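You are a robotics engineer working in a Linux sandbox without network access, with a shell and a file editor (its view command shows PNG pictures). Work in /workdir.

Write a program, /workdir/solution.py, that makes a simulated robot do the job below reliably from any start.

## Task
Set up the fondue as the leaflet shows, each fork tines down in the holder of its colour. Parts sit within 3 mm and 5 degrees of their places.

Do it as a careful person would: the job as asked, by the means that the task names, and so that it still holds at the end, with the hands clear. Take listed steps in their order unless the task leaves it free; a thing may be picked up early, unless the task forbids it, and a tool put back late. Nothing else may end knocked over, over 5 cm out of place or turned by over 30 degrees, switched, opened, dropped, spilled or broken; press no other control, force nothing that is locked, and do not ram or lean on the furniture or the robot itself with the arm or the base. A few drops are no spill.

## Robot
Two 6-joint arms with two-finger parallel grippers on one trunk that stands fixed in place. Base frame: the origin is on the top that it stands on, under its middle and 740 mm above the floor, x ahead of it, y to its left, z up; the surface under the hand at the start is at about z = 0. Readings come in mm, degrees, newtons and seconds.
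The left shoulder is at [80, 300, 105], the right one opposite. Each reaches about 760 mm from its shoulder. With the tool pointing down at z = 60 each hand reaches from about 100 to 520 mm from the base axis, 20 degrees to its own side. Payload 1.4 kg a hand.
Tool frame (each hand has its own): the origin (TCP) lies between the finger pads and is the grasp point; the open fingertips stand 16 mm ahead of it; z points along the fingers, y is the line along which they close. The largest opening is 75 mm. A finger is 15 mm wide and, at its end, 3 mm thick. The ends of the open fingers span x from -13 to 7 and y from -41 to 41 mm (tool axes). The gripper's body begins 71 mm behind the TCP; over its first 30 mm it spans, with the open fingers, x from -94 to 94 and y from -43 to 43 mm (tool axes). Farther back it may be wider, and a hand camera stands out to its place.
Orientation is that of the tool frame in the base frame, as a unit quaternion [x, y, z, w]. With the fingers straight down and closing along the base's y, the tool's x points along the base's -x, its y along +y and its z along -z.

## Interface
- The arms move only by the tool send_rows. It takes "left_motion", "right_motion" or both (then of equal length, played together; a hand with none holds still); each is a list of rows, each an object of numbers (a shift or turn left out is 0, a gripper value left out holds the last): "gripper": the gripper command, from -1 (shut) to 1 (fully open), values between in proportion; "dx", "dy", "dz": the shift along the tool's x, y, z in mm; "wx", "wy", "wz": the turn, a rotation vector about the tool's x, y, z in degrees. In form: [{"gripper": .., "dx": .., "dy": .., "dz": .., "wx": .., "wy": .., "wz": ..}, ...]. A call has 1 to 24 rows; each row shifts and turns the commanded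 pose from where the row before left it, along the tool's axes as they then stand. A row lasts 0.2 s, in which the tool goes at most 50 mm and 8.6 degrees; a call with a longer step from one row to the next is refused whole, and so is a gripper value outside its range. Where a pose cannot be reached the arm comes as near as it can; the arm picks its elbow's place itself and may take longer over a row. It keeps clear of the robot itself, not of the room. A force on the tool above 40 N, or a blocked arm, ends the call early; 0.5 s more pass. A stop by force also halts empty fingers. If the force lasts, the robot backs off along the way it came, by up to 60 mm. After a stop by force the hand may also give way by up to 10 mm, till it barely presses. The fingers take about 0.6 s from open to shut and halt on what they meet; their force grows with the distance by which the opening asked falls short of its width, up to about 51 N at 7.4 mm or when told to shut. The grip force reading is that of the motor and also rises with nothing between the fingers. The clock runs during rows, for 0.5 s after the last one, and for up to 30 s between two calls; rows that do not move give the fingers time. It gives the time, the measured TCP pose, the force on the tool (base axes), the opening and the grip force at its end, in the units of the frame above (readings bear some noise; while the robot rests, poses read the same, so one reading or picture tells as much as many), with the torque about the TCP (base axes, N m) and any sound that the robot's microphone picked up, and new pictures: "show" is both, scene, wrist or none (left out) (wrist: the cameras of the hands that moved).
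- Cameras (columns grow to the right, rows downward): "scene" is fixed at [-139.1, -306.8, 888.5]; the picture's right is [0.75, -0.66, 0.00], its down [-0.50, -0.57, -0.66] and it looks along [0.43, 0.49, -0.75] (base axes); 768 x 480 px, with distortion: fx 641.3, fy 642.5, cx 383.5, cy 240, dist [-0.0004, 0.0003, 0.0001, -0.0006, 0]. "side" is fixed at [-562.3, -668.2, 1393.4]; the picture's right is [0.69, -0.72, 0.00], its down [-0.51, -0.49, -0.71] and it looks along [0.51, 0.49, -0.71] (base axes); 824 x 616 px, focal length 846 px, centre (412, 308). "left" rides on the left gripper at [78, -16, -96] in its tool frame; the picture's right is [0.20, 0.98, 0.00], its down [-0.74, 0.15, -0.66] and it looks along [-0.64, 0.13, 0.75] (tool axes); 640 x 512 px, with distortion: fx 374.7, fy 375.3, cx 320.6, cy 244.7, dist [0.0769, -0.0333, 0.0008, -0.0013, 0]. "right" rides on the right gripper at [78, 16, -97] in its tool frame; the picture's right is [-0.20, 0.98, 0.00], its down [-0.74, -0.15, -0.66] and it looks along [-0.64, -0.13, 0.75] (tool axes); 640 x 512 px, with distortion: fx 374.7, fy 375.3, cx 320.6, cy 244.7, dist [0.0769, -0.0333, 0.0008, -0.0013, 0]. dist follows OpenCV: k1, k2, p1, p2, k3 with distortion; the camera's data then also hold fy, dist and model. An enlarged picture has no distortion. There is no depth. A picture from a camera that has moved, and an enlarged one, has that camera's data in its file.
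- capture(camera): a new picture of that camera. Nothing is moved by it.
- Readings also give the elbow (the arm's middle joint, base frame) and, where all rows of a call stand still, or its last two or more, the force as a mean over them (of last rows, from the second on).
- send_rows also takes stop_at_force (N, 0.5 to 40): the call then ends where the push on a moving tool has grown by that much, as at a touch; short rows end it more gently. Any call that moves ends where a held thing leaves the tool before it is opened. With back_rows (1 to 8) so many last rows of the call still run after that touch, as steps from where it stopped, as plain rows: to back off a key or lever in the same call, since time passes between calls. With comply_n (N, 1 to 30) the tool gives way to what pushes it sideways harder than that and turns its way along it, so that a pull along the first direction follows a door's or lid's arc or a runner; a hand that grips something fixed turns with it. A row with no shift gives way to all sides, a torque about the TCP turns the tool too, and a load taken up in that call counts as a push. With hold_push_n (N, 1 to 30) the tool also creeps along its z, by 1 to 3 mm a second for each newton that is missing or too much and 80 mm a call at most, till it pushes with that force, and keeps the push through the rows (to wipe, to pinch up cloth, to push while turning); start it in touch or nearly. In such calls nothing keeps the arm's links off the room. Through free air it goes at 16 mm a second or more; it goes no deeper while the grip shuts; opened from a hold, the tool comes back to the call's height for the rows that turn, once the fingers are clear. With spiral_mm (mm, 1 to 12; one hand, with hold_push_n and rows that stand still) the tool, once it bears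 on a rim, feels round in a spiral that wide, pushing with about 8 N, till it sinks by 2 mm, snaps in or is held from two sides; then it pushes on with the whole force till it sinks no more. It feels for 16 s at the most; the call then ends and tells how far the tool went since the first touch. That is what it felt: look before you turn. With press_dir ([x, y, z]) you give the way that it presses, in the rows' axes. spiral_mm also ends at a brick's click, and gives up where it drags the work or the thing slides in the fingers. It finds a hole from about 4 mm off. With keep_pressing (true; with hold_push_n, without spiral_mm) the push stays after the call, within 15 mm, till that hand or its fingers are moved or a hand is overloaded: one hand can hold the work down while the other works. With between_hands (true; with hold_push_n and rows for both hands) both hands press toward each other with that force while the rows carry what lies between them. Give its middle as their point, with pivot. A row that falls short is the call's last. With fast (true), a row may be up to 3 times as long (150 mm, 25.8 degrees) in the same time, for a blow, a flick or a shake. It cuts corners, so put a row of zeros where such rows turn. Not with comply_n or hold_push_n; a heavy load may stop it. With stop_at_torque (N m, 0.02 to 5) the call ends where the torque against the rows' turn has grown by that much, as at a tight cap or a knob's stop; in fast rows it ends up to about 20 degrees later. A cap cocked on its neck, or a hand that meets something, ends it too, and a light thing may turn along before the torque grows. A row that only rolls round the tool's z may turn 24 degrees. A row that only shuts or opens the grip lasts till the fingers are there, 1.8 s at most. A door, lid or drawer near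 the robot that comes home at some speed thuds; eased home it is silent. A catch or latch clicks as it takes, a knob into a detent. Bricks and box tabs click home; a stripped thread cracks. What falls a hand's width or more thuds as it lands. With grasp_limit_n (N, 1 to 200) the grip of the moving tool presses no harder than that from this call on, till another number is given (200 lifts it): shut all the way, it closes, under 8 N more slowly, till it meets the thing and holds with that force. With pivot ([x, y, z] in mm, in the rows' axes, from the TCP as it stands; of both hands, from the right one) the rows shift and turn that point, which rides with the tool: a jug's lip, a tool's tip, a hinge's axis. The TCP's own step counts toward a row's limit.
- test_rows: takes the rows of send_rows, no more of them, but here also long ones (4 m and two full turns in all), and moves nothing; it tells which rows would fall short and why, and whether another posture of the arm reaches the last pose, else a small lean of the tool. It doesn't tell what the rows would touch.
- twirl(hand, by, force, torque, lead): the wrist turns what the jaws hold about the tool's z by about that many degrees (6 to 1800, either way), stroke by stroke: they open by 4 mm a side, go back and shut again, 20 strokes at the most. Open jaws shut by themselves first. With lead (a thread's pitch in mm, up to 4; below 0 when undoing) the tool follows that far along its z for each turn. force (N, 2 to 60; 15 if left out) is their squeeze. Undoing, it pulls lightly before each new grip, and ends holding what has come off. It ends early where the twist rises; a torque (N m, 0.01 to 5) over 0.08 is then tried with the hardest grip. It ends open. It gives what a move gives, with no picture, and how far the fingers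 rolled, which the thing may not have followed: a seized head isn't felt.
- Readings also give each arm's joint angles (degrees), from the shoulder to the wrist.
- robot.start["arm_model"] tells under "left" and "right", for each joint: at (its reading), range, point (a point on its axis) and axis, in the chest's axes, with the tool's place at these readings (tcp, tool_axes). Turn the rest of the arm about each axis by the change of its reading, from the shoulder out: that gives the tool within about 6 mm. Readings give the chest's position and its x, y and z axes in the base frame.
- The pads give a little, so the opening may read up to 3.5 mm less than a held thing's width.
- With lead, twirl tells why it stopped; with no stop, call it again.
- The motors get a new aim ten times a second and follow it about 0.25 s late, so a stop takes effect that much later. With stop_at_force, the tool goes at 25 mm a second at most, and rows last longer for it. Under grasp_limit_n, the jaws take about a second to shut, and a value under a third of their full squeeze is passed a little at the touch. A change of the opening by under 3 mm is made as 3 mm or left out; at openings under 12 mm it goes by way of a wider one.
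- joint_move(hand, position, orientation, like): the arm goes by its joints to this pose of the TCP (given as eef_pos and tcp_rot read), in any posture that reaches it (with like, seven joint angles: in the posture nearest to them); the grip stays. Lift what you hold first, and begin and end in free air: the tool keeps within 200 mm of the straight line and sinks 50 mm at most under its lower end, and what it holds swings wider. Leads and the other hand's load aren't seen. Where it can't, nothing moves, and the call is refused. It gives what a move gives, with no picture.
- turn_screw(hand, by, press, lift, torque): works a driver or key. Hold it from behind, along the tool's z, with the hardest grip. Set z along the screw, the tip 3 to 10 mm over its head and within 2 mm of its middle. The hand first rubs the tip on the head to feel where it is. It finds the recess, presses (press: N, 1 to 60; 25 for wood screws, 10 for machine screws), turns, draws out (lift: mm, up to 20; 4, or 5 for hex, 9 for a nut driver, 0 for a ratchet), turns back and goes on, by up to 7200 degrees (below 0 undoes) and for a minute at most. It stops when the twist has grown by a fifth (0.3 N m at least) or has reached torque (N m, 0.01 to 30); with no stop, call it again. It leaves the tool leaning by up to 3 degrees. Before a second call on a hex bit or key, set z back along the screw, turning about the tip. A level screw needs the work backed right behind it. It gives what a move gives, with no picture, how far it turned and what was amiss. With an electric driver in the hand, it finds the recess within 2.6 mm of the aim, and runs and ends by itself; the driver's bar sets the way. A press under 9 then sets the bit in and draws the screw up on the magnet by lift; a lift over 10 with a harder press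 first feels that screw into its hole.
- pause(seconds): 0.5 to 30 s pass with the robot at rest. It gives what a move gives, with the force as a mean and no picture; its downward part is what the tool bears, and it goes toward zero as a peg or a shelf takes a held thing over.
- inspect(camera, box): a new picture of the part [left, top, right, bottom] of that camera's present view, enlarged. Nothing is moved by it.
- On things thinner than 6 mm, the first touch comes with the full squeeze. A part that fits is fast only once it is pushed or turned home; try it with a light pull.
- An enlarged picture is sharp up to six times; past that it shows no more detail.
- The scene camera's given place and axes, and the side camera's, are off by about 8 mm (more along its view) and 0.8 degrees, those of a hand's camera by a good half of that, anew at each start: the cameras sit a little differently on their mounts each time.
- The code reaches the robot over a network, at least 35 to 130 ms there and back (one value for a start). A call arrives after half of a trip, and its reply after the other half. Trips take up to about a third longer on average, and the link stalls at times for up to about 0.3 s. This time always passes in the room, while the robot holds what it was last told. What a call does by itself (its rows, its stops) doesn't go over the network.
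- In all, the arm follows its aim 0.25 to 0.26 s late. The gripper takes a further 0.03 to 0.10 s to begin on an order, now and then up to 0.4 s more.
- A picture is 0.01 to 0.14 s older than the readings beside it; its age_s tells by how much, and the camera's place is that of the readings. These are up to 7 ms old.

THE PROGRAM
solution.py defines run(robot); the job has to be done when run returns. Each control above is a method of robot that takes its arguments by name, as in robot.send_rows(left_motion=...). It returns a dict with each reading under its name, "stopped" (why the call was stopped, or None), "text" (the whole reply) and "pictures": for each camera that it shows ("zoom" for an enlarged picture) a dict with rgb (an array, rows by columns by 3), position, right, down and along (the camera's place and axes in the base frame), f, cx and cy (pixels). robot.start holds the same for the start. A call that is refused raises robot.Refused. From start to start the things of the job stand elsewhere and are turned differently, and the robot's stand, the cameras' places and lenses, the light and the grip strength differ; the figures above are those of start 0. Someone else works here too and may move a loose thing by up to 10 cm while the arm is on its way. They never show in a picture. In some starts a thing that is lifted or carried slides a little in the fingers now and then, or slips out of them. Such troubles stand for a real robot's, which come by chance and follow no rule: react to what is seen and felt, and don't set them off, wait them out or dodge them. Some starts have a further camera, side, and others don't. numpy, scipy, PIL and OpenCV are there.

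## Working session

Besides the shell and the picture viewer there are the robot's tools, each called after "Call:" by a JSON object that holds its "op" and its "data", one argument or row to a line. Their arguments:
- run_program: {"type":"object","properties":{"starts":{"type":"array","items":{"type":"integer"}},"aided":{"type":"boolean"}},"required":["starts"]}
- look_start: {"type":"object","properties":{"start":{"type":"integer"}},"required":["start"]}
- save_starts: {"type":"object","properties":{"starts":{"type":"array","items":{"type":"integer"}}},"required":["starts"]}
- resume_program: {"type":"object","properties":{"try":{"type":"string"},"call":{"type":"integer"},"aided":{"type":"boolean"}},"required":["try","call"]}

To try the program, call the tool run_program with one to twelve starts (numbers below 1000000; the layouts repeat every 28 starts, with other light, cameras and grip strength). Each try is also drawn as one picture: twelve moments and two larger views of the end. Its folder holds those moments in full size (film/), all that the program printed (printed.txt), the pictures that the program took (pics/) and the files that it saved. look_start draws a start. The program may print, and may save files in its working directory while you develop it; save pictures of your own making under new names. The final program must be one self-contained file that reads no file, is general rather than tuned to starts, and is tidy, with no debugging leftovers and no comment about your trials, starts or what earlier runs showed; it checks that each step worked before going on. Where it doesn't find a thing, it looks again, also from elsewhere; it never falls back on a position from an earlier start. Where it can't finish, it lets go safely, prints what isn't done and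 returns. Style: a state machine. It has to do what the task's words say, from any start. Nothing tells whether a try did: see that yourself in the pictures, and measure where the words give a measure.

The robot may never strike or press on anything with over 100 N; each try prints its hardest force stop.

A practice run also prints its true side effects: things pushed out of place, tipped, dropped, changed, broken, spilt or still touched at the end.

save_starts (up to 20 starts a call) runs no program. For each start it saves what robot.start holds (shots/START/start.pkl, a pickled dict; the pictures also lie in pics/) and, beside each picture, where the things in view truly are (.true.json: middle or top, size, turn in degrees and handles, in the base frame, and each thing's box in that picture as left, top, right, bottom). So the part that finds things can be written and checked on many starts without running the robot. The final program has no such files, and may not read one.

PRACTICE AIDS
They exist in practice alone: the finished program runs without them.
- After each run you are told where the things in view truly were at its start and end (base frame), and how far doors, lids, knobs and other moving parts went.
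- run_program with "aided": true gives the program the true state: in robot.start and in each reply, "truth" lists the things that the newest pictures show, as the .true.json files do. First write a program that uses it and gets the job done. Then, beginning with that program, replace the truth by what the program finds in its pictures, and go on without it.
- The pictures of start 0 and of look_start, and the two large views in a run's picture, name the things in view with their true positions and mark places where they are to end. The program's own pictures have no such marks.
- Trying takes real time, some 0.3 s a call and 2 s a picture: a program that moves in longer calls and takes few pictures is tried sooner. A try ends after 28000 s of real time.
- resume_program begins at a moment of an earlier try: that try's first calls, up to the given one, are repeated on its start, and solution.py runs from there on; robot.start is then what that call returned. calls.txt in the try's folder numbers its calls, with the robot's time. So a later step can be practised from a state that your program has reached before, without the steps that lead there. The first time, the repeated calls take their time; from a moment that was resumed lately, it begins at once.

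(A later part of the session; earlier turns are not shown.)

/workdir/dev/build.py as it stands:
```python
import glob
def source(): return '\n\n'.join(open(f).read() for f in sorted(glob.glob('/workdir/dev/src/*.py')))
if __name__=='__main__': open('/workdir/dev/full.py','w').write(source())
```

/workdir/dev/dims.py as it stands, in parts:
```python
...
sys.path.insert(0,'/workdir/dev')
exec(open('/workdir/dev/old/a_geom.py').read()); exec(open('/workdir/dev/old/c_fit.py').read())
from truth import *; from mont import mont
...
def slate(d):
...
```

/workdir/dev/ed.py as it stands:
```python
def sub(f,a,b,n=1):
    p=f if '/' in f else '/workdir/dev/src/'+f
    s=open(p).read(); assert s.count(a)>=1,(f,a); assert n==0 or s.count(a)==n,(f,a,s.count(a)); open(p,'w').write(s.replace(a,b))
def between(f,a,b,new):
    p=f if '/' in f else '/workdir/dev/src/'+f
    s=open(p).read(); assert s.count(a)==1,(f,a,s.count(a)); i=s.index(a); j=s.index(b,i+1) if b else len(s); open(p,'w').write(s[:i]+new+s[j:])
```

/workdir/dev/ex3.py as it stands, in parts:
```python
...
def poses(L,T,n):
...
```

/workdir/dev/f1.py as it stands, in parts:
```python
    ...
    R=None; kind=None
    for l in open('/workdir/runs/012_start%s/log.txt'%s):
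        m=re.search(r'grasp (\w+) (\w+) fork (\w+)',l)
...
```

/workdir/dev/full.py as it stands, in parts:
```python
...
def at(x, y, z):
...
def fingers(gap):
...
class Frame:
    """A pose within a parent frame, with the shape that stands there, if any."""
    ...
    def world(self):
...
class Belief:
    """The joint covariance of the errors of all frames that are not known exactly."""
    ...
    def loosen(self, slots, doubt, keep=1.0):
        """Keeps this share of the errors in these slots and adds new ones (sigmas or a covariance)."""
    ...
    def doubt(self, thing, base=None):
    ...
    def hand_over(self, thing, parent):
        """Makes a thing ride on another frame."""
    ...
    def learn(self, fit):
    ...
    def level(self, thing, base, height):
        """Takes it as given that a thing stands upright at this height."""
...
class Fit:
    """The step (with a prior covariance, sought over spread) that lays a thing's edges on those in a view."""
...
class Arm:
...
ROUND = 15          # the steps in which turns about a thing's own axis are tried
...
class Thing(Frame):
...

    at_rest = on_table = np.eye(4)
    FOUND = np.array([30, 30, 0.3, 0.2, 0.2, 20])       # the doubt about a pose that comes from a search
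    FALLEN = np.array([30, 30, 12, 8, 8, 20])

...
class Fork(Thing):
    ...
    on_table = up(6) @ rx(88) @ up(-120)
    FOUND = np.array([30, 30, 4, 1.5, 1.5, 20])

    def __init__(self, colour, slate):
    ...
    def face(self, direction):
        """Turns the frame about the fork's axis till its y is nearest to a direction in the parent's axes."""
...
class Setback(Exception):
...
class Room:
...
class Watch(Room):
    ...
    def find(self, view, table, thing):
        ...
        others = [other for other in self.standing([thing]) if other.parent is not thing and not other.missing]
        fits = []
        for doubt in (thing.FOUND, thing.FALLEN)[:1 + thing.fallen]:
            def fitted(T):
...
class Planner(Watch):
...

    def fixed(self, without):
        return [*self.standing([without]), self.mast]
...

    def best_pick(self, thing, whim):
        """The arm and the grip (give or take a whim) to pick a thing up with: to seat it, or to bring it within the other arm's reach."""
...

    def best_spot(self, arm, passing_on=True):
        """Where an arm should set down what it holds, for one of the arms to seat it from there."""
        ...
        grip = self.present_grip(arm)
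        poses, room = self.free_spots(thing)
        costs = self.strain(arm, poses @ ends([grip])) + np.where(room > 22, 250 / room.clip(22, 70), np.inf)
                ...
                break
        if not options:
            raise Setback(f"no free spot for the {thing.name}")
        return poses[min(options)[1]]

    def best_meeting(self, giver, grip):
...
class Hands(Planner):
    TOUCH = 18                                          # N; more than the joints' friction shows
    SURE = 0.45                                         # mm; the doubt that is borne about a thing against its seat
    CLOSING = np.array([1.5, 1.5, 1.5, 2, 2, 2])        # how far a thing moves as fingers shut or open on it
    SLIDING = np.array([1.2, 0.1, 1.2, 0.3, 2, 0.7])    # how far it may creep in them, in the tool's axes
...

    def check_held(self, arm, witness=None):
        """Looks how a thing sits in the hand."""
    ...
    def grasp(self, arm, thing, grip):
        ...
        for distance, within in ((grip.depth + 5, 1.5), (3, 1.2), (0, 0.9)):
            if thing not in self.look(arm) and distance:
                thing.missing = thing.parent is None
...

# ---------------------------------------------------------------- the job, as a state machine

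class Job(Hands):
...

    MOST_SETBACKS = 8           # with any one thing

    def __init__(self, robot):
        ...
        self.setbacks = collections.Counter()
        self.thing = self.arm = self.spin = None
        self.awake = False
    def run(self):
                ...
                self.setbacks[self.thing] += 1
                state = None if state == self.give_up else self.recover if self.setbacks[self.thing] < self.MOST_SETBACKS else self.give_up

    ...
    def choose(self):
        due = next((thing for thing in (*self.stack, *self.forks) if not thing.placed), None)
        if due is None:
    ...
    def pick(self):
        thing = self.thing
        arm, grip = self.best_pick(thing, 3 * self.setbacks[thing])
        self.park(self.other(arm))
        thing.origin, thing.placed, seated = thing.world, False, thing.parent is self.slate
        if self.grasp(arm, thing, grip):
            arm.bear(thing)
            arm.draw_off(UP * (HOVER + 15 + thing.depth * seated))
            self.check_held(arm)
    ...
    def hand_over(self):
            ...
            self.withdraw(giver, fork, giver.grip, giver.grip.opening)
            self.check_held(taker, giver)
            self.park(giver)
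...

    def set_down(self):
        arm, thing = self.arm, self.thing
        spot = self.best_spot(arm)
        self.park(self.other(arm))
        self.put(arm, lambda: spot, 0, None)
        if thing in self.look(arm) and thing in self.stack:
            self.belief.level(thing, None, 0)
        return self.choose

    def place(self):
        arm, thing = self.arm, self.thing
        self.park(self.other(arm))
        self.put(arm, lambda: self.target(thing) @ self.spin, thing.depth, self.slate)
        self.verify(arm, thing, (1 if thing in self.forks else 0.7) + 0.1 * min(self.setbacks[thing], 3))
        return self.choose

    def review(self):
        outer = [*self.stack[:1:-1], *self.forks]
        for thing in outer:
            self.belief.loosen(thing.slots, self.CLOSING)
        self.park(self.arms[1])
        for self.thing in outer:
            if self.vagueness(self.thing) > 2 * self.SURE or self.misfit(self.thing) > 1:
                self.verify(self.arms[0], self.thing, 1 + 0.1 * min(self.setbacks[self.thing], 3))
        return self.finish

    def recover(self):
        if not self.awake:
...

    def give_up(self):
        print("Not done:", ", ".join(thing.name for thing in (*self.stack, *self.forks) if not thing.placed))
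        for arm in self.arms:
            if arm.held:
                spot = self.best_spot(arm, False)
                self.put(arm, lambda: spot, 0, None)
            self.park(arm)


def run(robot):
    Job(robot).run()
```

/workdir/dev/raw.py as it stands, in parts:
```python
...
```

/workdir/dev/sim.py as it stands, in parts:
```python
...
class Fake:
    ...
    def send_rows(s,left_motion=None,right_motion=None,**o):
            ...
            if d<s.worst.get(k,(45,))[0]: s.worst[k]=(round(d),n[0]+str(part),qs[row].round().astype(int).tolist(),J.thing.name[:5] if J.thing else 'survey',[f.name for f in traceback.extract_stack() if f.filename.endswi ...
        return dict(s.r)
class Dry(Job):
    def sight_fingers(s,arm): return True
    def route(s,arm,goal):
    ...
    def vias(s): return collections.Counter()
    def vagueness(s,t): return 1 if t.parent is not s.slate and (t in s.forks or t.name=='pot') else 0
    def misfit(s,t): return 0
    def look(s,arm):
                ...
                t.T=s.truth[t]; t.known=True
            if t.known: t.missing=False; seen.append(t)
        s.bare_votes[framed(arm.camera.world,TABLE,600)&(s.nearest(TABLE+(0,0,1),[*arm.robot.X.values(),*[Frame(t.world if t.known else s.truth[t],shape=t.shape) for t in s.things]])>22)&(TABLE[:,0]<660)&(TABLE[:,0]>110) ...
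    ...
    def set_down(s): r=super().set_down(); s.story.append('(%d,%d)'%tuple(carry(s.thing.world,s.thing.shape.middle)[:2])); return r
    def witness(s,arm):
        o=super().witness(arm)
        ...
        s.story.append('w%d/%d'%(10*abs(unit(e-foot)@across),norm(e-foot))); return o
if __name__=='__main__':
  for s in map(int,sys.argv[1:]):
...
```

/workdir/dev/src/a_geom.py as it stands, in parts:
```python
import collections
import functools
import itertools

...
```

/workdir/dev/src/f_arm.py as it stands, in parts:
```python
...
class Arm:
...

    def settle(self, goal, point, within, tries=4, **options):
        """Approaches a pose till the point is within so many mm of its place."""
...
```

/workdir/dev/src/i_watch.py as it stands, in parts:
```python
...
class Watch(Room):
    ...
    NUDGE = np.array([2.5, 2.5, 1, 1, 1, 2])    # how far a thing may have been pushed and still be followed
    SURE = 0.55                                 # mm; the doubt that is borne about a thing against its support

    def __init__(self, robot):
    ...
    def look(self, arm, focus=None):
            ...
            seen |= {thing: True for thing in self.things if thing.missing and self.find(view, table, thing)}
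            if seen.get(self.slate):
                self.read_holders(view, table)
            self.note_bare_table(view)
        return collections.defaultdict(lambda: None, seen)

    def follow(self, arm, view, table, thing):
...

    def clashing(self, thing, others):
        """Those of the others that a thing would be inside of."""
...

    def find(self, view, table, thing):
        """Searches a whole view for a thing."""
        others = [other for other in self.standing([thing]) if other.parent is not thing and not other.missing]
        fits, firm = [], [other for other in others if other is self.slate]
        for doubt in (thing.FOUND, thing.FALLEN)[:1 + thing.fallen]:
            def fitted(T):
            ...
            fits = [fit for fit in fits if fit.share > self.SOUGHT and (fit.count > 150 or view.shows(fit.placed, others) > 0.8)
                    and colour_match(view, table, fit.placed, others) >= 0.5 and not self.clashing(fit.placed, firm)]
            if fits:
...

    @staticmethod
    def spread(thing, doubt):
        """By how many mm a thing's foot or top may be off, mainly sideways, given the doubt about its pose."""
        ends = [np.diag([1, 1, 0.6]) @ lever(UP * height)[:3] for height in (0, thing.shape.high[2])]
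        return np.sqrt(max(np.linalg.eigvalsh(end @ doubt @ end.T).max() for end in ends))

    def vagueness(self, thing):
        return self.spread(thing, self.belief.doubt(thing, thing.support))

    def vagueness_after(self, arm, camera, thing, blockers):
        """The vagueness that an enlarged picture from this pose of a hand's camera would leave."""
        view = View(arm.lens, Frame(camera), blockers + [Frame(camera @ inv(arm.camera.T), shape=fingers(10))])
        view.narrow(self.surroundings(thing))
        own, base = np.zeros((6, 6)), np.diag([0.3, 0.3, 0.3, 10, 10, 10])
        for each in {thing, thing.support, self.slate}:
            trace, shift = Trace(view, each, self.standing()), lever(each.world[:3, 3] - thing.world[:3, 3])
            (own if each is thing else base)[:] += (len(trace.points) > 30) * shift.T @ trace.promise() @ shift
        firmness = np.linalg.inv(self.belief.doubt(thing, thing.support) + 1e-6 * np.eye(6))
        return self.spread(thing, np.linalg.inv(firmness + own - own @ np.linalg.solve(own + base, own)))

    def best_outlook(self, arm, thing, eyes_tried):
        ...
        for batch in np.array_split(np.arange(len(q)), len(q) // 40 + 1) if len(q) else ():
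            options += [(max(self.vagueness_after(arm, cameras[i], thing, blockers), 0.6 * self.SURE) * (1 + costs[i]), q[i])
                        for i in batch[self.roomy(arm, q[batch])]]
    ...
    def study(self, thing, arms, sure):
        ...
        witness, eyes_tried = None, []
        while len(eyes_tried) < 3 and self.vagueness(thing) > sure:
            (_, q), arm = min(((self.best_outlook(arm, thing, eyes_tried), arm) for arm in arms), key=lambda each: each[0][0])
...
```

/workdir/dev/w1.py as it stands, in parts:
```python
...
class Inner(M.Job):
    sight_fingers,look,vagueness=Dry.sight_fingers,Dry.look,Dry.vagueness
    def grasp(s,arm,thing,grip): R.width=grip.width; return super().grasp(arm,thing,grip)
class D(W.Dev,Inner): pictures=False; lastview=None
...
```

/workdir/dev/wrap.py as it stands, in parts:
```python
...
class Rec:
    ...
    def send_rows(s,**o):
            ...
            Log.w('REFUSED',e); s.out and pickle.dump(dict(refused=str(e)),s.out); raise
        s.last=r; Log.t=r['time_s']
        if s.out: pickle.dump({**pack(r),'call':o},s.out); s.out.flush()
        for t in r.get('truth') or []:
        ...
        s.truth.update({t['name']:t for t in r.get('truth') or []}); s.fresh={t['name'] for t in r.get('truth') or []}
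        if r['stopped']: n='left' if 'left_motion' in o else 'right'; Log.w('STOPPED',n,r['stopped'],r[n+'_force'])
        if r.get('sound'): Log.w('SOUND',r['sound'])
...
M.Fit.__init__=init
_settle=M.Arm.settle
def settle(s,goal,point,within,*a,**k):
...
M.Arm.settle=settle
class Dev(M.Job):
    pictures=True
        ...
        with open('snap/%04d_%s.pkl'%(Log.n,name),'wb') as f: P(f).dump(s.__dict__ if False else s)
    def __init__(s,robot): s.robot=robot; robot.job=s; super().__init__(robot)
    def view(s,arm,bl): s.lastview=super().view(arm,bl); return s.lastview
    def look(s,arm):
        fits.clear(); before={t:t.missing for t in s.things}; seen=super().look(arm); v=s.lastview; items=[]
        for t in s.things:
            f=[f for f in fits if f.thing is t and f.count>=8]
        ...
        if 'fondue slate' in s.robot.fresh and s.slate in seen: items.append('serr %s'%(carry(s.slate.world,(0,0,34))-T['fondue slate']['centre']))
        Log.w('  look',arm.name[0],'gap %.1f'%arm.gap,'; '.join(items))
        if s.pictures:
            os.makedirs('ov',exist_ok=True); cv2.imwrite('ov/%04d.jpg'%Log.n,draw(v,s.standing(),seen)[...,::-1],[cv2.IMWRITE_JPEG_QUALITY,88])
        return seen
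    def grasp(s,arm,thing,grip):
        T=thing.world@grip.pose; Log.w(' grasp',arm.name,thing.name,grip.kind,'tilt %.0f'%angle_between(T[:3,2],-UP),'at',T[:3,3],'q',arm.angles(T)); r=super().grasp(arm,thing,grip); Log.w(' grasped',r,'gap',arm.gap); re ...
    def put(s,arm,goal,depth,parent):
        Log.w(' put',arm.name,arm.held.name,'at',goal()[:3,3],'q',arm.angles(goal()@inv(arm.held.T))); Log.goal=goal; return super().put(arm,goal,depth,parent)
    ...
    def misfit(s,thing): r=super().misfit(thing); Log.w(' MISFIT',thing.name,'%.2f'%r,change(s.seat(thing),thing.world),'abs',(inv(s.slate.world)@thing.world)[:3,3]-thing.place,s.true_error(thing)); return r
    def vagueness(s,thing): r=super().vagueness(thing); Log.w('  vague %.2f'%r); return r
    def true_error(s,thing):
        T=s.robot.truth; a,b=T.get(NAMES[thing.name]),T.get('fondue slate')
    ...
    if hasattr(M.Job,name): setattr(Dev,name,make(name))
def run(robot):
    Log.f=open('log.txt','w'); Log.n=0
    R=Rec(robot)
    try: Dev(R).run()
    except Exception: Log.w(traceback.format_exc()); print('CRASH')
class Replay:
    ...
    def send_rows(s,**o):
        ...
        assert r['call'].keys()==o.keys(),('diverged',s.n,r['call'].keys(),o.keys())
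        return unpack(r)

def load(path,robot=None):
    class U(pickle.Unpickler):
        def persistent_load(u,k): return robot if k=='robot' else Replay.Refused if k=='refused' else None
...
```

```bash
cd /workdir/dev; python - <<'E'
from ed import *
sub('a_geom.py','import collections\n','import collections\nimport contextlib\n')
# ---- watch: clash
between('i_watch.py','    def clashing(','    def find(','''    def inside_slate(self, thing):
        return not self.slate.missing and self.nearest(carry(thing.world, thing.shape.surface), [self.slate]).min() < -3

''')
sub('i_watch.py',' and not self.clashing(fit.placed, firm)]',' and not self.inside_slate(fit.placed)]')
sub('i_watch.py','        fits, firm = [], [other for other in others if other is self.slate]\n','        fits = []\n')
sub('i_watch.py','''            if seen.get(self.slate):
                self.read_holders(view, table)
''','''            if seen.get(self.slate):
                self.read_holders(view, table)
                for thing in self.standing([self.slate]):
                    thing.missing |= thing.parent is None and self.inside_slate(thing)
''')
# ---- plan
between('j_plan.py','    @staticmethod\n    def strain','    def fixed(','''    @staticmethod
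    def strain(arm, poses):
        """How near an arm comes to its limits in going through the poses along the first axis."""
        leeway = arm.leeway(arm.angles(poses)).min(0)
        return np.where(leeway > (1 if arm.held else 4.5), 40 / leeway.clip(1), np.inf)

    def awkwardness(self, arm, poses, gap, obstacles):
        """The strain of these poses and how little room they leave; plans keep a margin that the grip, once taken, may use up."""
        costs = self.strain(arm, poses).ravel()
        for stage in poses.reshape(len(poses), -1, 4, 4):
            left = np.flatnonzero(np.isfinite(costs))
            for batch in np.array_split(left, len(left) // 300 + 1) if len(left) else ():
                room, from_clutter = self.clearance(arm, arm.angles(stage[batch]), gap, obstacles, floor=-1.5)
                least = room.min(1).clip(-5)
                costs[batch] += np.where(least > (-2 if arm.held else 0.3), 5 * np.exp(-least / 1.5), np.inf)
                costs[batch] += 0.25 * np.exp(-room.clip(0) / 6).sum(1) + 0.02 * (20 - from_clutter).clip(0, 60).sum(1)
        return costs.reshape(poses.shape[1:-2])

''')
between('j_plan.py','    def best_pick(','    @staticmethod\n    def present_grip','''    def best_pick(self, thing, due, whim):
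        """The arm and the grip (give or take a whim) to pick a thing up with: to seat it if it is due, else to set it down."""
        picks = np.array([self.pick_costs(arm, thing, thing.world, thing.grips) for arm in self.arms])
        if not np.isfinite(picks).any():
            thing.missing = thing.parent is None
            raise Setback(f"no hand can get at the {thing.name}")
        finishes = np.array([self.finish_costs(arm, thing) if due and np.isfinite(costs).any() else costs + np.inf
                             for arm, costs in zip(self.arms, picks)])
        for attempt in range(5):
            costs = picks + finishes.clip(None, 1000) + self.random.uniform(0, whim + 4 * attempt, picks.shape)
            i, k = np.unravel_index(costs.argmin(), costs.shape)
            if finishes[i, k] < np.inf or self.best_spot(self.arms[i], thing, thing.grips[k]) is not None:
                return self.arms[i], thing.grips[k]
            if attempt == 1:
                self.look_for_room()
        raise Setback(f"no free spot for the {thing.name}")

''')
between('j_plan.py','    def best_spot(','        poses, room = self.free_spots','''    def best_spot(self, arm, thing, grip, passing_on=True):
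        """Where an arm should set down a thing that it holds so, for one of the arms to seat it from there; or None."""
''')
sub('j_plan.py','''        if not options:
            raise Setback(f"no free spot for the {thing.name}")
        return poses[min(options)[1]]
''','''        return poses[min(options)[1]] if options else None
''')
# ---- job
sub('k_job.py','''    SURE = 0.45                                         # mm; the doubt that is borne about a thing against its seat
''','')
between('k_job.py','    def check_held(','    def grasp(','''    def check_held(self, arm, sliding=1.0, witness=None):
        """Looks how a thing sits in the hand."""
        thing = arm.held
        for sigmas in (sliding * self.SLIDING, 4 * self.CLOSING):
            if not self.gripping(arm):
                raise Setback(f"the {thing.name} has slipped from the hand")
            self.doubt_grip(arm, sigmas)
            seen = {witness and self.look(witness, thing)[thing], self.look(arm)[thing]}
            if True in seen and False not in seen:
                return
        if True not in seen:
            raise Setback(f"the {thing.name} is not in the hand as it should be")

''')
sub('k_job.py','if thing not in self.look(arm) and distance:','if not self.look(arm)[thing] and distance:')
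between('k_job.py','    def vagueness(','# ---------------------------------------------------------------- the job','''    def line_up(self, arm, goal, depth, sure):
        """Glides a held thing down to just over its seat, which keeps the joints' friction steady; gives the arm that watches."""
        thing, watchers = arm.held, [self.other(arm)] * (sure < np.inf)
        witness = self.study(thing, watchers, sure)
        for _ in range(5):
            for height in (15, 11, 7):
                arm.carry(up(depth + height) @ goal())
            self.check_held(arm, 0.25, witness)
            witness = self.study(thing, watchers, 1.6 * sure) or witness
            error = arm.carry(up(depth + 3) @ goal())
            if norm(error[:2]) < 1.2 + 2 * (not watchers) and norm(error[3:]) < 1.5:
                break
            arm.slide(up(depth + HOVER) @ goal() @ inv(thing.T))
        else:
            raise Setback(f"the {thing.name} can't be lined up")
        return witness

    def lower(self, arm, goal, depth):
        """Lowers a held thing into its seat in short steps, as long as it follows."""
        thing, height, step = arm.held, depth + 3, 5
        while height > 0:
            height, step = max(height - step, 0), 5 if height > depth - 15 else 9
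            error = arm.carry(up(height) @ goal(), 0.4, stop_at_force=self.TOUCH)
            if error[2] < -5 or norm(error[:2]) > 5:
                raise Setback(f"the {thing.name} does not go down")
        arm.settle(goal() @ inv(thing.T), thing.T[:3, 3], 0.9, 3, stop_at_force=self.TOUCH)

    def release(self, arm, goal, parent):
        """Gives a thing's weight over to what it stands on and opens the fingers."""
        thing = arm.held
        grip, resting = self.present_grip(arm), up(min(goal[2, 3] - thing.world[2, 3], 0) - 1) @ arm.tool.world
        self.belief.hand_over(thing, parent)
        self.belief.loosen(thing.slots, self.CLOSING)
        arm.bear(None)
        arm.slide(resting, pace=4)
        self.withdraw(arm, thing, grip, min(grip.width + 12, FULL_GAP))

    def put(self, arm, goal, depth=0, parent=None):
        """Brings what an arm holds into the pose that goal() gives, and leaves it there; gives the arm that watched."""
        thing, planned = arm.held, goal()
        self.go(arm, arm.angles(up(depth + HOVER) @ planned @ inv(thing.T)))
        self.check_held(arm)
        if parent and parent.missing or apart(planned, goal(), 30) > 15:
            raise Setback("the slate is not where it was")
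        witness = self.line_up(arm, goal, depth, thing.sure if parent else np.inf)
        self.lower(arm, goal, depth)
        self.check_held(arm, 0.5, witness)
        miss = change(thing.world @ up(depth), goal() @ up(depth))
        if miss[2] < -3.5 or parent and norm(miss[:2]) > 4:
            raise Setback(f"the {thing.name} is not in its seat")
        self.release(arm, goal(), parent)
        return witness

    def put_away(self, arm, passing_on):
        """Sets what an arm holds down on a free spot, or else where it came from; tells whether there was such a spot."""
        thing = arm.held
        if thing in self.forks:
            thing.face(-UP)
        spot = self.best_spot(arm, thing, self.present_grip(arm), passing_on)
        self.park(self.other(arm))
        self.put(arm, lambda: thing.origin if spot is None else spot, thing.depth * (spot is None))
        if self.look(arm)[thing] and thing in self.stack and spot is not None:
            self.belief.level(thing, None, 0)
        return spot is not None

    def misfit(self, thing):
        """How far a thing is from sitting in its place, as a share of what is allowed."""
        error = change(self.target(thing), thing.world)
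        lean = angle_between(thing.world[:3, 2], self.slate.world[:3, 2])
        spin = abs(wrap(bearing((inv(self.slate.world) @ thing.world)[:3, 0]), thing.period)) if thing.period > ROUND else 0
        return max(norm(error[:3]) / 3, lean / 5, spin / 5)

    def verify(self, thing, sure, allowed):
        """Looks at a thing in its place till its pose is sure, and checks how it sits."""
        thing.placed = False
        self.study(thing, self.arms, sure)
        if self.vagueness(thing) > 2.5:
            self.belief.hand_over(thing, None)
            thing.missing = thing.fallen = True
            raise Setback(f"the {thing.name} is not to be seen in its place")
        if self.misfit(thing) > allowed:
            raise Setback(f"the {thing.name} does not sit right")
        thing.placed = True


''')
sub('f_arm.py','''    def settle(self''','''    def carry(self, goal, gains=0.7, **options):
        """Approaches the pose in which the held thing is at a goal."""
        return self.approach(goal @ inv(self.held.T), self.held.T[:3, 3], gains, **options)

    def settle(self''')
sub('f_arm.py','def carry(self, goal','def bring(self, goal')
sub('k_job.py','arm.carry(','arm.bring(',0)
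sub('i_watch.py','''    SURE = 0.55                                 # mm; the doubt that is borne about a thing against its support
''','')
sub('i_watch.py','0.6 * self.SURE)','0.6 * thing.sure)')
sub('i_watch.py','while len(eyes_tried) < 3 and self.vagueness(thing) > sure:','while arms and len(eyes_tried) < 3 and self.vagueness(thing) > sure:')
sub('g_things.py','''    at_rest = on_table = np.eye(4)
''','''    at_rest = on_table = np.eye(4)
    sure = 0.6                                          # mm; the doubt that is borne about it against its support
''')
sub('g_things.py','''    FOUND = np.array([30, 30, 4, 1.5, 1.5, 20])
''','''    sure = 0.9
    FOUND = np.array([30, 30, 4, 1.5, 1.5, 20])
''')
sub('k_job.py','MOST_SETBACKS = 8 ','MOST_SETBACKS = 10')
sub('k_job.py','''                state = None if state == self.give_up else self.recover if self.setbacks[self.thing] < self.MOST_SETBACKS else self.give_up''','''                state = self.recover if self.setbacks[self.thing] < self.MOST_SETBACKS else self.give_up''')
sub('k_job.py','''        self.thing = self.arm = self.spin = None''','''        self.due = self.thing = self.arm = self.spin = None''')
sub('k_job.py','''        due = next((thing''','''        self.due = due = next((thing''')
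sub('k_job.py','''        arm, grip = self.best_pick(thing, 3 * self.setbacks[thing])
        self.park(self.other(arm))
        thing.origin, thing.placed, seated = thing.world, False, thing.parent is self.slate
''','''        thing.origin, thing.placed, seated = thing.world, False, thing.parent is self.slate
        arm, grip = self.best_pick(thing, thing is self.due, 3 * self.setbacks[thing])
        self.park(self.other(arm))
''')
sub('k_job.py','self.check_held(taker, giver)','self.check_held(taker, 1, giver)')
between('k_job.py','    def set_down(','    def recover(','''    def set_down(self):
        if not self.put_away(self.arm, True):
            raise Setback(f"no free spot for the {self.thing.name}")
        return self.choose

    def place(self):
        arm, thing = self.arm, self.thing
        self.park(self.other(arm))
        witness = self.put(arm, lambda: self.target(thing) @ self.spin, thing.depth, self.slate)
        if witness:
            self.look(witness, thing)
        self.look(arm)
        self.verify(thing, thing.sure, 1.15 if thing in self.forks else 0.63 + 0.1 * min(self.setbacks[thing], 3))
        return self.choose

    def review(self):
        outer = [*self.stack[:1:-1], *self.forks]
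        for thing in outer:
            self.belief.loosen(thing.slots, self.CLOSING)
        for self.thing in outer:
            self.verify(self.thing, 2 * self.thing.sure, 1.15 + 0.1 * min(self.setbacks[self.thing], 3))
        return self.finish

''')
between('k_job.py','    def give_up(','def run(robot)','''    def give_up(self):
        print("Not done:", ", ".join(thing.name for thing in (*self.stack, *self.forks) if not thing.placed))
        for arm in self.arms:
            with contextlib.suppress(*self.troubles):
                if arm.held:
                    self.put_away(arm, False)
            with contextlib.suppress(*self.troubles):
                if arm.held:
                    arm.slide(up(-carry(arm.held.world, arm.held.shape.surface)[:, 2].min()) @ arm.tool.world, stop_at_force=8)
            with contextlib.suppress(*self.troubles):
                if arm.held:
                    self.belief.hand_over(arm.held, None)
                    self.withdraw(arm, arm.held, arm.grip, arm.grip.opening)
                self.park(arm)


''')
E
python build.py; python -m pyflakes full.py 2>/dev/null | head; cat rep.py | head -30; cat w1.py
```

```text
from full import *
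import pickle,glob,time
from truth import truth
from mont import mont
np.set_printoptions(precision=2,suppress=True,linewidth=200)
def load(d):
    D=pickle.load(open(d+'/log.pkl','rb'))
    for l in D['log']: l['pic']['rgb']=cv2.imdecode(l['pic']['rgb'],1)
    return D
class Rb: pass
def draw(view,things,others=(),g=.8):
    im=np.ascontiguousarray((255*(view.rgb/255.)**g).astype('uint8'))
    for t in things:
        tr=Trace(view,t,[*things,*others],5)
        for p in tr.pixels: cv2.circle(im,(int(p[0]*16),int(p[1]*16)),12,(0,255,255),-1,cv2.LINE_AA,4)
    return im
NAMES={'slate':'fondue slate','burner':'fondue burner','flame ring':'flame ring','stand':'pot stand','pot':'fondue pot','splash guard':'splash guard','lid':'fondue lid',**{c+' fork':c+' fondue fork' for c in COLOURS}}
def tpose(t):
    if 'fork' in t['name']: return at(*t['centre'])@rz(t['yaw'])@rx(t['tilt'])@at(0,0,-78.5)
    return at(*t['centre'][:2],0)@rz(t['yaw'])
def errs(room,T):
    """errors against truth after the best planar alignment"""
    th=[t for t in room.things if t.known]; mid=lambda t,P:carry(P,(0,0,78.5) if 'fork' in t.name else (0,0,0))
    A=np.array([mid(t,t.world) for t in th]); B=np.array([mid(t,tpose(T[NAMES[t.name]])) for t in th])
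    a,b=A-A.mean(0),B-B.mean(0); ang=np.arctan2((a[:,0]*b[:,1]-a[:,1]*b[:,0]).sum(),(a[:,:2]*b[:,:2]).sum())/RAD
    e=carry(rz(ang),a)-b; e[:,2]=(A-B)[:,2]
    return {t.name:x.round(1).tolist() for t,x in zip(th,e)},(A-B).mean(0),ang
"""wrapper smoke test on the dry sim"""
import wrap as W,sim,sys,os,types
from sim import *
os.makedirs('/tmp/w1',exist_ok=True); os.chdir('/tmp/w1')
M=W.M
s=0; T={**truth(28),**truth(0)}
class F(Fake):
    def send_rows(s,**o):
        r=super().send_rows(**o); r['truth']=list(T.values()); r['pictures']={}; return r
R=F(start(s)); R.X={}
class Inner(M.Job):
    sight_fingers,look,vagueness=Dry.sight_fingers,Dry.look,Dry.vagueness
    def grasp(s,arm,thing,grip): R.width=grip.width; return super().grasp(arm,thing,grip)
class D(W.Dev,Inner): pictures=False; lastview=None
W.Log.f=open('log.txt','w')
Rc=W.Rec(R); Rc.X={}; J=D(Rc); R.job=J; J.looks=0; J.story=[]; J.truth={t:tpose(T[NAMES[t.name]]) for t in J.things}
J.run()
```

```bash
cd /workdir/dev; cp wrap.py old/wrap_v4.py; python - <<'E'
from ed import *
W='/workdir/dev/wrap.py'
sub(W,'''    def send_rows(s,**o):
        Log.n+=1
        try: r=s.r.send_rows(**o)''','''    def send_rows(s,**o): return s.call('send_rows',o)
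    def pause(s,**o): return s.call('pause',o)
    def capture(s,**o): return s.call('capture',o)
    def inspect(s,**o): return s.call('inspect',o)
    def call(s,name,o):
        Log.n+=1
        try: r=getattr(s.r,name)(**o)''')
sub(W,'''        s.last=r; Log.t=r['time_s']
        if s.out: pickle.dump({**pack(r),'call':o},s.out); s.out.flush()''','''        if 'left_force' in r: s.last=r; Log.t=r['time_s']
        if s.out: pickle.dump({**pack(r),'call':o,'name':name},s.out); s.out.flush()''')
sub(W,"if r['stopped']: n=","if r.get('stopped'): n=")
between(W,'_settle=M.Arm.settle','class Dev','''_app=M.Arm.approach
def approach(s,goal,point,*a,**k):
    e=_app(s,goal,point,*a,**k); Log.w('   app',s.name[0],'z %.0f'%carry(goal,point)[2],'err',e,'trim',s.trim,'F',np.array(s.robot.last[s.name+'_force'])); return e
M.Arm.approach=approach
class Ev:
    f=None; depth=0; job=None
def names(J): return {**{t.name:t for t in J.things},**{a.name:a for a in J.arms},**{a.name+'.tool':a.tool for a in J.arms}}
def spy(cls,name):
    old=getattr(cls,name)
    def new(s,*a,**k):
        top=Ev.depth==0 and Ev.f and Ev.job; n=Log.n
        if top and name!='look':
            N={id(v):k for k,v in names(Ev.job).items()}
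            pickle.dump((name,n,N.get(id(s)),[] if name=='note' else [('@',N[id(x)]) if id(x) in N else x for x in a]),Ev.f)
        Ev.depth+=1
        try: return old(s,*a,**k)
        finally: Ev.depth-=1
    setattr(cls,name,new)
for c,n in((M.Arm,'note'),(M.Arm,'bear'),(M.Belief,'loosen'),(M.Belief,'hand_over'),(M.Belief,'level')): spy(c,n)
''')
between(W,'    def view(s,arm,bl)','        for t in s.things:','''    def view(s,arm,bl,focus=None):
        s.lastview=super().view(arm,bl,focus)
        if s.looking:
            Ev.f and (pickle.dump(('look',Log.n,arm.name,[('@',focus.name) if focus else None]),Ev.f),Ev.f.flush()); Ev.depth+=1
        return s.lastview
    looking=False
    def look(s,arm,focus=None):
        fits.clear(); before={t:t.missing for t in s.things}; s.looking=True; d=Ev.depth
        try: verdicts=super().look(arm,focus)
        finally: s.looking=False; Ev.depth=d
        v=s.lastview; items=[]; seen=[t for t in s.things if verdicts[t]]
''')
sub(W,"""        Log.w('  look',arm.name[0],'gap %.1f'%arm.gap,'; '.join(items))""","""        if t and t.offset and t.known and norm(s.seat(t)[:3,3]-t.world[:3,3])<100: items.append('vg %.2f'%s.vagueness(t))
        Log.w('  look',arm.name[0],'gap %.1f'%arm.gap+(' z%.1f d%d e%d'%(v.f[0]/375,norm(v.world[:3,3]-focus.world[:3,3]),90-angle_between(v.world[:3,3]-focus.world[:3,3],UP)) if focus and v else ''),'; '.join(items))""")
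sub(W,'''[cv2.IMWRITE_JPEG_QUALITY,88])
        return seen''','''[cv2.IMWRITE_JPEG_QUALITY,88])
        return verdicts''')
sub(W,'def put(s,arm,goal,depth,parent):','def put(s,arm,goal,depth=0,parent=None):')
sub(W,'''    def vagueness(s,thing): r=super().vagueness(thing); Log.w('  vague %.2f'%r); return r
''','''    def best_outlook(s,arm,thing,eyes): r=super().best_outlook(arm,thing,eyes); Log.w('  outlook',arm.name[0],'%.2f'%r[0]); return r
''')
sub(W,'def __init__(s,robot): s.robot=robot; robot.job=s; super().__init__(robot)','def __init__(s,robot): s.robot=robot; robot.job=s; super().__init__(robot); Ev.job=s')
sub(W,'''def run(robot):
    Log.f=open('log.txt','w'); Log.n=0
    R=Rec(robot)
    try: Dev(R).run()''','''def run(robot,cls=Dev):
    Log.f=open('log.txt','w'); Log.n=0; Ev.f=open('events.pkl','wb'); Ev.job=None
    R=Rec(robot)
    try: cls(R).run()''')
sub(W,'''        return unpack(r)

def load''','''        return unpack(r)
    pause=capture=inspect=send_rows

def load''')
S='/workdir/dev/sim.py'
sub(S,'''        return dict(s.r)
class Dry''','''        return dict(s.r)
    def pause(s,**o): return dict(s.r)
class Dry''')
between(S,'    def vagueness(s,t)','        for t in s.things:','''    def vagueness(s,t): return 1 if t.parent is not s.slate and (t in s.forks or t.name=='pot') and not s.seenby else 0
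    def misfit(s,t): return 0
    seenby=False
    def put(s,*a): s.seenby=False; return super().put(*a)
    def look(s,arm,focus=None):
        s.looks+=1; seen=collections.defaultdict(lambda:None)
        if focus and focus.parent is not s.slate and focus.parent is not arm.tool and not arm.held and norm(focus.world[:3,3]-s.seat(focus)[:3,3])<100 and not s.seenby:
            s.seenby=True; e=arm.camera.world[:3,3]-focus.world[:3,3]; s.story.append('w%d/%d'%(90-angle_between(e,UP),norm(e)))
''')
sub(S,'seen.append(t)','seen[t]=True')
between(S,'    def witness(s,arm):','if __name__','''    def best_outlook(s,arm,thing,eyes):
        t=time.time(); r=super().best_outlook(arm,thing,eyes); s.story.append('[%.2f %.1fs]'%(r[0],time.time()-t)); return r
''')
sub('/workdir/dev/w1.py','    sight_fingers,look,vagueness=','    seenby=False\n    sight_fingers,look,vagueness=')
E
python build.py; export OMP_NUM_THREADS=1 OPENBLAS_NUM_THREADS=1; (timeout 500 python sim.py 0 1 > /tmp/a.txt 2>&1 &  timeout 500 python sim.py 10 3 > /tmp/b.txt 2>&1; wait); cat /tmp/a.txt /tmp/b.txt
```

```text
The fondue is set up.
0 bur:L20 fla:L19 sta:L19 pot:L50 [0.58 2.0s] w30/234 spl:R29 (299,-159) spl:L40 lid:L29 blu:R23 [1.66 0.9s] w83/267 yel:R12 [1.79 1.0s] w79/265 gre:R23 [2.43 1.0s] w78/301 whi:R15 (210,-50) whi:R16 [3.49 0.9s] w48/264 | 289 1670 122 30s route 8 max 2 [(1, 22), (2, 17), (3, 6)] {'rest': (8, 'l0', [-35, 50, 62, 20, 15, 21], 'pot', ['grasp', 'settle', 'approach'])}
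The fondue is set up.
1 bur:L20 fla:L19 sta:L40 pot:L30 [0.83 0.6s] w19/333 spl:L40 lid:L29 blu:L15 [9.12 0.4s] w24/402 yel:L15 [7.20 0.5s] w27/359 gre:L23 [7.30 0.5s] w29/334 whi:L15 [7.16 0.9s] w30/296 | 270 1739 109 26s route 11 max 1 [(1, 13), (2, 26), (3, 5)] {'mill': (11, 'r1', [44, 38, 75, 11, -63, 62], 'white', ['put', 'line_up', 'study'])}
The fondue is set up.
10 bur:L29 fla:L29 sta:L50 pot:L40 [0.99 0.2s] w18/313 spl:L40 lid:L40 blu:L15 [5.24 0.4s] w33/330 yel:L15 [27.59 0.4s] w33/516 gre:L23 [11.04 0.2s] w21/458 whi:L10 [36.21 0.2s] w19/516 | 265 1666 108 21s route 10 max 1 [(1, 17), (2, 21), (3, 7)] {}
The fondue is set up.
3 bur:L19 fla:L20 sta:L19 pot:L50 [0.66 1.9s] w24/242 spl:R29 (199,140) spl:L30 lid:L40 blu:R12 [2.45 1.1s] w69/258 yel:L2 [5.16 1.0s] w60/391 gre:R15 [3.33 1.0s] w57/287 whi:L18 (209,-79) whi:R13 [3.12 1.2s] w61/266 | 301 1782 120 30s route 9 max 2 [(1, 24), (2, 16), (3, 6)] {}
```

```bash
cd /workdir/dev; cat > q5.py <<'E'
from sim import *
import sim
class D(Dry):
    def best_pick(s,thing,due,whim):
        if thing in s.forks:
            for arm in s.arms:
                p=s.pick_costs(arm,thing,thing.world,thing.grips); f=s.seat_costs(arm,thing,thing.grips).min(0); k=np.array([g.kind for g in thing.grips])
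                print(thing.name,arm.name,{kk:(int(np.isfinite(p[k==kk]).sum()),round(p[k==kk].min(),1),round((p+f)[k==kk].min(),1)) for kk in('across','offer')},'taking',round(s.best_taking(arm,thing)[0],1))
        return super().best_pick(thing,due,whim)
for s in map(int,sys.argv[1:]):
    T=truth(s)
    for o in (s+28,s-28):
        if 0<=o<40: T={**truth(o),**T}
    R=Fake(start(s)); J=D(R); R.job=J; R.X=extras(s,T); J.looks=0; J.story=[]; J.truth={t:tpose(T[NAMES[t.name]]) for t in J.things}
    J.wake(); J.survey()
    for t in J.stack: t.T=at(*t.place); t.parent=J.slate; t.placed=True
    J.awake=True; st=J.choose
    while st: st=st()
    print(' '.join(J.story))
E
python q5.py 0 2>&1 | tail -20
```

```text
blue fork left {'across': (1, np.float64(5.0), np.float64(16.1)), 'offer': (3, np.float64(4.1), np.float64(inf))} taking 19.3
blue fork right {'across': (7, np.float64(4.2), np.float64(8.6)), 'offer': (3, np.float64(5.0), np.float64(inf))} taking inf
yellow fork left {'across': (3, np.float64(3.3), np.float64(17.4)), 'offer': (4, np.float64(3.4), np.float64(inf))} taking 19.8
yellow fork right {'across': (9, np.float64(3.3), np.float64(12.9)), 'offer': (4, np.float64(3.3), np.float64(inf))} taking inf
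green fork left {'across': (0, np.float64(inf), np.float64(inf)), 'offer': (2, np.float64(4.8), np.float64(inf))} taking 20.5
green fork right {'across': (8, np.float64(3.6), np.float64(11.9)), 'offer': (1, np.float64(4.0), np.float64(inf))} taking inf
white fork left {'across': (2, np.float64(3.4), np.float64(inf)), 'offer': (2, np.float64(3.5), np.float64(inf))} taking inf
white fork right {'across': (7, np.float64(3.3), np.float64(inf)), 'offer': (3, np.float64(3.4), np.float64(inf))} taking inf
white fork left {'across': (1, np.float64(9.0), np.float64(inf)), 'offer': (4, np.float64(12.2), np.float64(inf))} taking inf
white fork right {'across': (12, np.float64(4.1), np.float64(6.3)), 'offer': (9, np.float64(5.5), np.float64(inf))} taking inf
The fondue is set up.
blu:R23 [2.17 0.9s] w73/261 yel:R12 [2.83 1.0s] w73/295 gre:R23 [3.38 1.2s] w53/286 whi:R15 (190,-90) whi:R16 [2.46 1.1s] w82/306
```

```bash
cd /workdir/dev; sed -i 's/(1 if arm.held else 4.5)/(0.5 if arm.held else 3.5)/' src/j_plan.py; python build.py; python q5.py 0 2>&1 | tail -4
cat > sv.py <<'E'
"""replays the survey pictures of a recorded run with the present code"""
import os,re,sys
from wrap import *
import wrap as W
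from raw import replies
from mont import mont
def survey(d,out=sys.stdout,ims=None):
    R=replies(d); log=open(d+'/log.txt').read().split('\n')
    end=next(int(l[:4]) for l in log if ' PICK ' in l); first=next(int(l[:4]) for l in log if 'SURVEY' in l)
    class Rb:
        Refused=W.Replay.Refused; start=unpack(R[0]); truth={}; fresh=set()
    rb=Rb(); W.Log.f=out; W.Dev.pictures=False
    J=W.Dev(rb); J.thing=None
    for n in range(1,end+1):
        r=unpack(R[n]); W.Log.n=n
        if 'left_force' in r:
            for a in J.arms: a.note(r)
        rb.truth.update({t['name']:t for t in r.get('truth') or []}); rb.fresh={t['name'] for t in r.get('truth') or []}
        for a in J.arms:
            if a.name in r['pictures']:
                a.picture=lambda part=None,p=r['pictures'][a.name]:p
                if n<=first:
                    view=J.view(a,[]); tips=M.Frame(parent=a.tool,shape=M.fingers(a.gap)); fit=M.Fit(view,tips,[],J.belief.doubt(tips,view),starts=60)
                    if fit.share>=J.SOUGHT: J.belief.learn(fit)
                else:
                    seen=J.look(a)
                    if ims is not None: ims.append(draw(J.lastview,J.standing(),[t for t in seen if seen[t]]))
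    return J
if __name__=='__main__':
    for s in sys.argv[1:]:
        ims=[]; print('==',s); J=survey(s if '/' in s else '/workdir/runs/012_start'+s,ims=ims); mont(ims[:6],'a',3,.8)
E
python sv.py 54
```

```text
white fork left {'across': (2, np.float64(3.4), np.float64(inf)), 'offer': (2, np.float64(3.5), np.float64(inf))} taking 29.4
white fork right {'across': (7, np.float64(3.3), np.float64(inf)), 'offer': (3, np.float64(3.4), np.float64(inf))} taking inf
The fondue is set up.
blu:R23 [2.17 0.9s] w73/261 yel:R12 [2.83 1.0s] w73/295 gre:R23 [3.38 1.3s] w53/286 whi:R20 >:L76 [10.81 1.2s] w49/284
== 54
  19     0   look l gap 10.0 burne 101/0.89 found; stand 161/0.78 found
  21     0   look l gap 10.0 pot 111/0.86 found; blue  45/0.84 found; yello 46/0.87 found; green 44/0.82 found; white 47/0.85 found
  25     0   look r gap 10.0 slate 258/0.91 found; !burne 74/0.22 MISSING; serr [ 26.7 -12.3  -0. ]
  30     0   look l gap 10.0 !slate 211/0.27; burne 110/0.85 found
  34     0   look l gap 10.0 !slate 121/0.20; flame 124/1.00 found; !stand 66/0.27
  38     0   look r gap 10.0 slate 244/0.88; !burne 56/0.27 MISSING; !flame 99/0.23 MISSING; !stand 22/0.27; lid 60/0.98 found; !green 45/0.49 MISSING; serr [14.7 -1.1 -0. ]
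  41     0   look r gap 10.0 slate 82/0.95; splas 186/0.91 found; green 58/0.90 found; serr [14.3 -4.6 -0. ]
  43     0   look r gap 10.0 slate 277/0.88; !burne 50/0.12 MISSING; flame 115/0.93 found; serr [14.4 -3.8  0. ]
  48     0   look l gap 10.0 !slate 368/0.26 MISSING; !flame 61/0.23; !stand 39/0.87; !splas 35/0.26; !lid 56/0.07 MISSING; !blue  42/0.31 MISSING; !white 42/0.26 MISSING
  51     0   look l gap 10.0 lid 30/1.00 found
  53     0   look l gap 10.0 slate 316/0.92 found; !burne 8/0.62 MISSING; !yello 20/0.25; serr [-2.9 -3.1 -0.2]
```

```bash
cd /workdir/dev; cat > sv2.py <<'E'
from sv import *
rec=[]
_l=M.Belief.learn
def learn(s,fit):
    chi=fit.step@fit.firmness@fit.step; rec.append((cur,W.Log.n,getattr(fit.thing,'name','tips'),fit.count,round(fit.share,2),round(chi,1),round(fit.gain,1),fit.step.round(1))); _l(s,fit)
M.Belief.learn=learn
for cur in sys.argv[1:]: survey('/workdir/runs/012_start'+cur,open('/tmp/sv_%s.txt'%cur,'w'))
chi=np.array([r[5] for r in rec]); print(len(chi),np.percentile(chi,[50,90,97]))
for r in rec:
    if r[5]>9 or r[0]=='54' and r[1]<26: print(*r)
E
export OMP_NUM_THREADS=1 OPENBLAS_NUM_THREADS=1; (python sv2.py 54 44 46 51 53 57 > /tmp/a.txt 2>&1 & python sv2.py 59 60 61 63 66 67 > /tmp/b.txt 2>&1; wait); cat /tmp/a.txt /tmp/b.txt; grep -c MISSING /tmp/sv_*.txt; wc -l /tmp/sv_*.txt
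```

```text
179 [ 0.6  4.8 10.3]
54 5 tips 81 1.0 2.5 38.3 [-4.4 -3.5 -1.7  0.   0.2 -0. ]
54 7 tips 60 1.0 0.2 29.2 [-0.  -0.1 -0.  -0.   0.1  0.1]
54 9 tips 60 1.0 0.3 28.8 [ 0.1 -0.1 -0.1 -0.   0.   0.1]
54 12 tips 76 0.99 4.9 34.2 [ 2.3 -2.8  6.2 -0.4  0.1 -0.2]
54 14 tips 56 0.98 0.2 27.3 [-0.   0.  -0.1 -0.   0.1 -0. ]
54 16 tips 56 1.0 0.3 26.8 [ 0.1 -0.  -0.2  0.   0.1 -0. ]
54 19 burner 101 0.89 4.0 37.8 [ 2.5  2.2 24.1 -0.7 -3.7 -0.9]
54 19 stand 161 0.78 15.7 40.2 [ 12.4  10.2 -20.5  -0.    4.1  -1.3]
54 21 pot 111 0.86 2.0 40.1 [-1.3 -0.5  2.3  0.8 -0.9 -0.6]
54 21 blue fork 45 0.84 0.4 17.3 [ 4.2  1.8 -1.9  0.7 -0.2 -0.4]
54 21 yellow fork 46 0.87 0.4 18.6 [ 1.6  0.5 -1.9  0.7 -0.2 -0.2]
54 21 green fork 44 0.82 0.4 14.7 [-11.1   4.3   0.2  -0.5   0.2   7.5]
54 21 white fork 47 0.85 0.2 19.2 [ 3.9  2.3 -1.2  0.5 -0.1 -0.4]
54 25 pot 136 0.78 3.9 45.2 [ 2.5 34.4 -1.1  0.7  0.1  5.2]
54 25 blue fork 53 0.92 2.6 20.7 [-2.1 -1.3  0.3  0.9 -0.4  2.2]
54 25 green fork 51 0.9 10.5 14.4 [-8.3 -0.9 -1.3  1.2 -0.3  5.3]
54 25 white fork 53 0.81 0.9 20.1 [ 0.4 -1.4 -0.7  0.8 -0.2  0.8]
54 25 yellow fork 41 0.88 0.1 16.8 [-0.1 -0.4 -0.8  0.2 -0.1  0.3]
54 25 slate 258 0.91 1.5 103.2 [ 1.8  3.  -1.5 -0.1  0.4 -1.5]
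54 34 flame ring 124 1.0 9.9 50.7 [ -2.1   7.6 -17.1  -1.5   2.2   0.4]
54 38 slate 244 0.88 10.5 85.9 [-20.2 -14.5 -18.9  -1.5   2.8   0.1]
54 53 slate 316 0.92 31.8 117.1 [ 10.7   1.2 -10.4   1.6  -0.    1.7]
53 19 burner 109 0.83 10.3 30.7 [ -5.4   5.7  39.8  -3.3  -4.8 -13.1]
53 19 stand 157 0.79 10.2 43.3 [ -3.3   3.8 -20.4  -1.8   2.9  -7.2]
53 28 stand 186 0.78 12.1 51.8 [-10.1 -10.6 -15.1  -0.5   2.   -1.1]
198 [0.6 2.7 5.4]
/tmp/sv_44.txt:0
/tmp/sv_46.txt:0
/tmp/sv_51.txt:0
/tmp/sv_53.txt:1
/tmp/sv_54.txt:5
/tmp/sv_57.txt:0
/tmp/sv_59.txt:0
/tmp/sv_60.txt:0
/tmp/sv_61.txt:1
/tmp/sv_63.txt:0
/tmp/sv_66.txt:0
/tmp/sv_67.txt:0
   2 /tmp/sv_44.txt
   5 /tmp/sv_46.txt
   6 /tmp/sv_51.txt
   6 /tmp/sv_53.txt
  11 /tmp/sv_54.txt
   6 /tmp/sv_57.txt
   7 /tmp/sv_59.txt
   9 /tmp/sv_60.txt
   5 /tmp/sv_61.txt
   6 /tmp/sv_63.txt
  10 /tmp/sv_66.txt
   4 /tmp/sv_67.txt
  77 total
```

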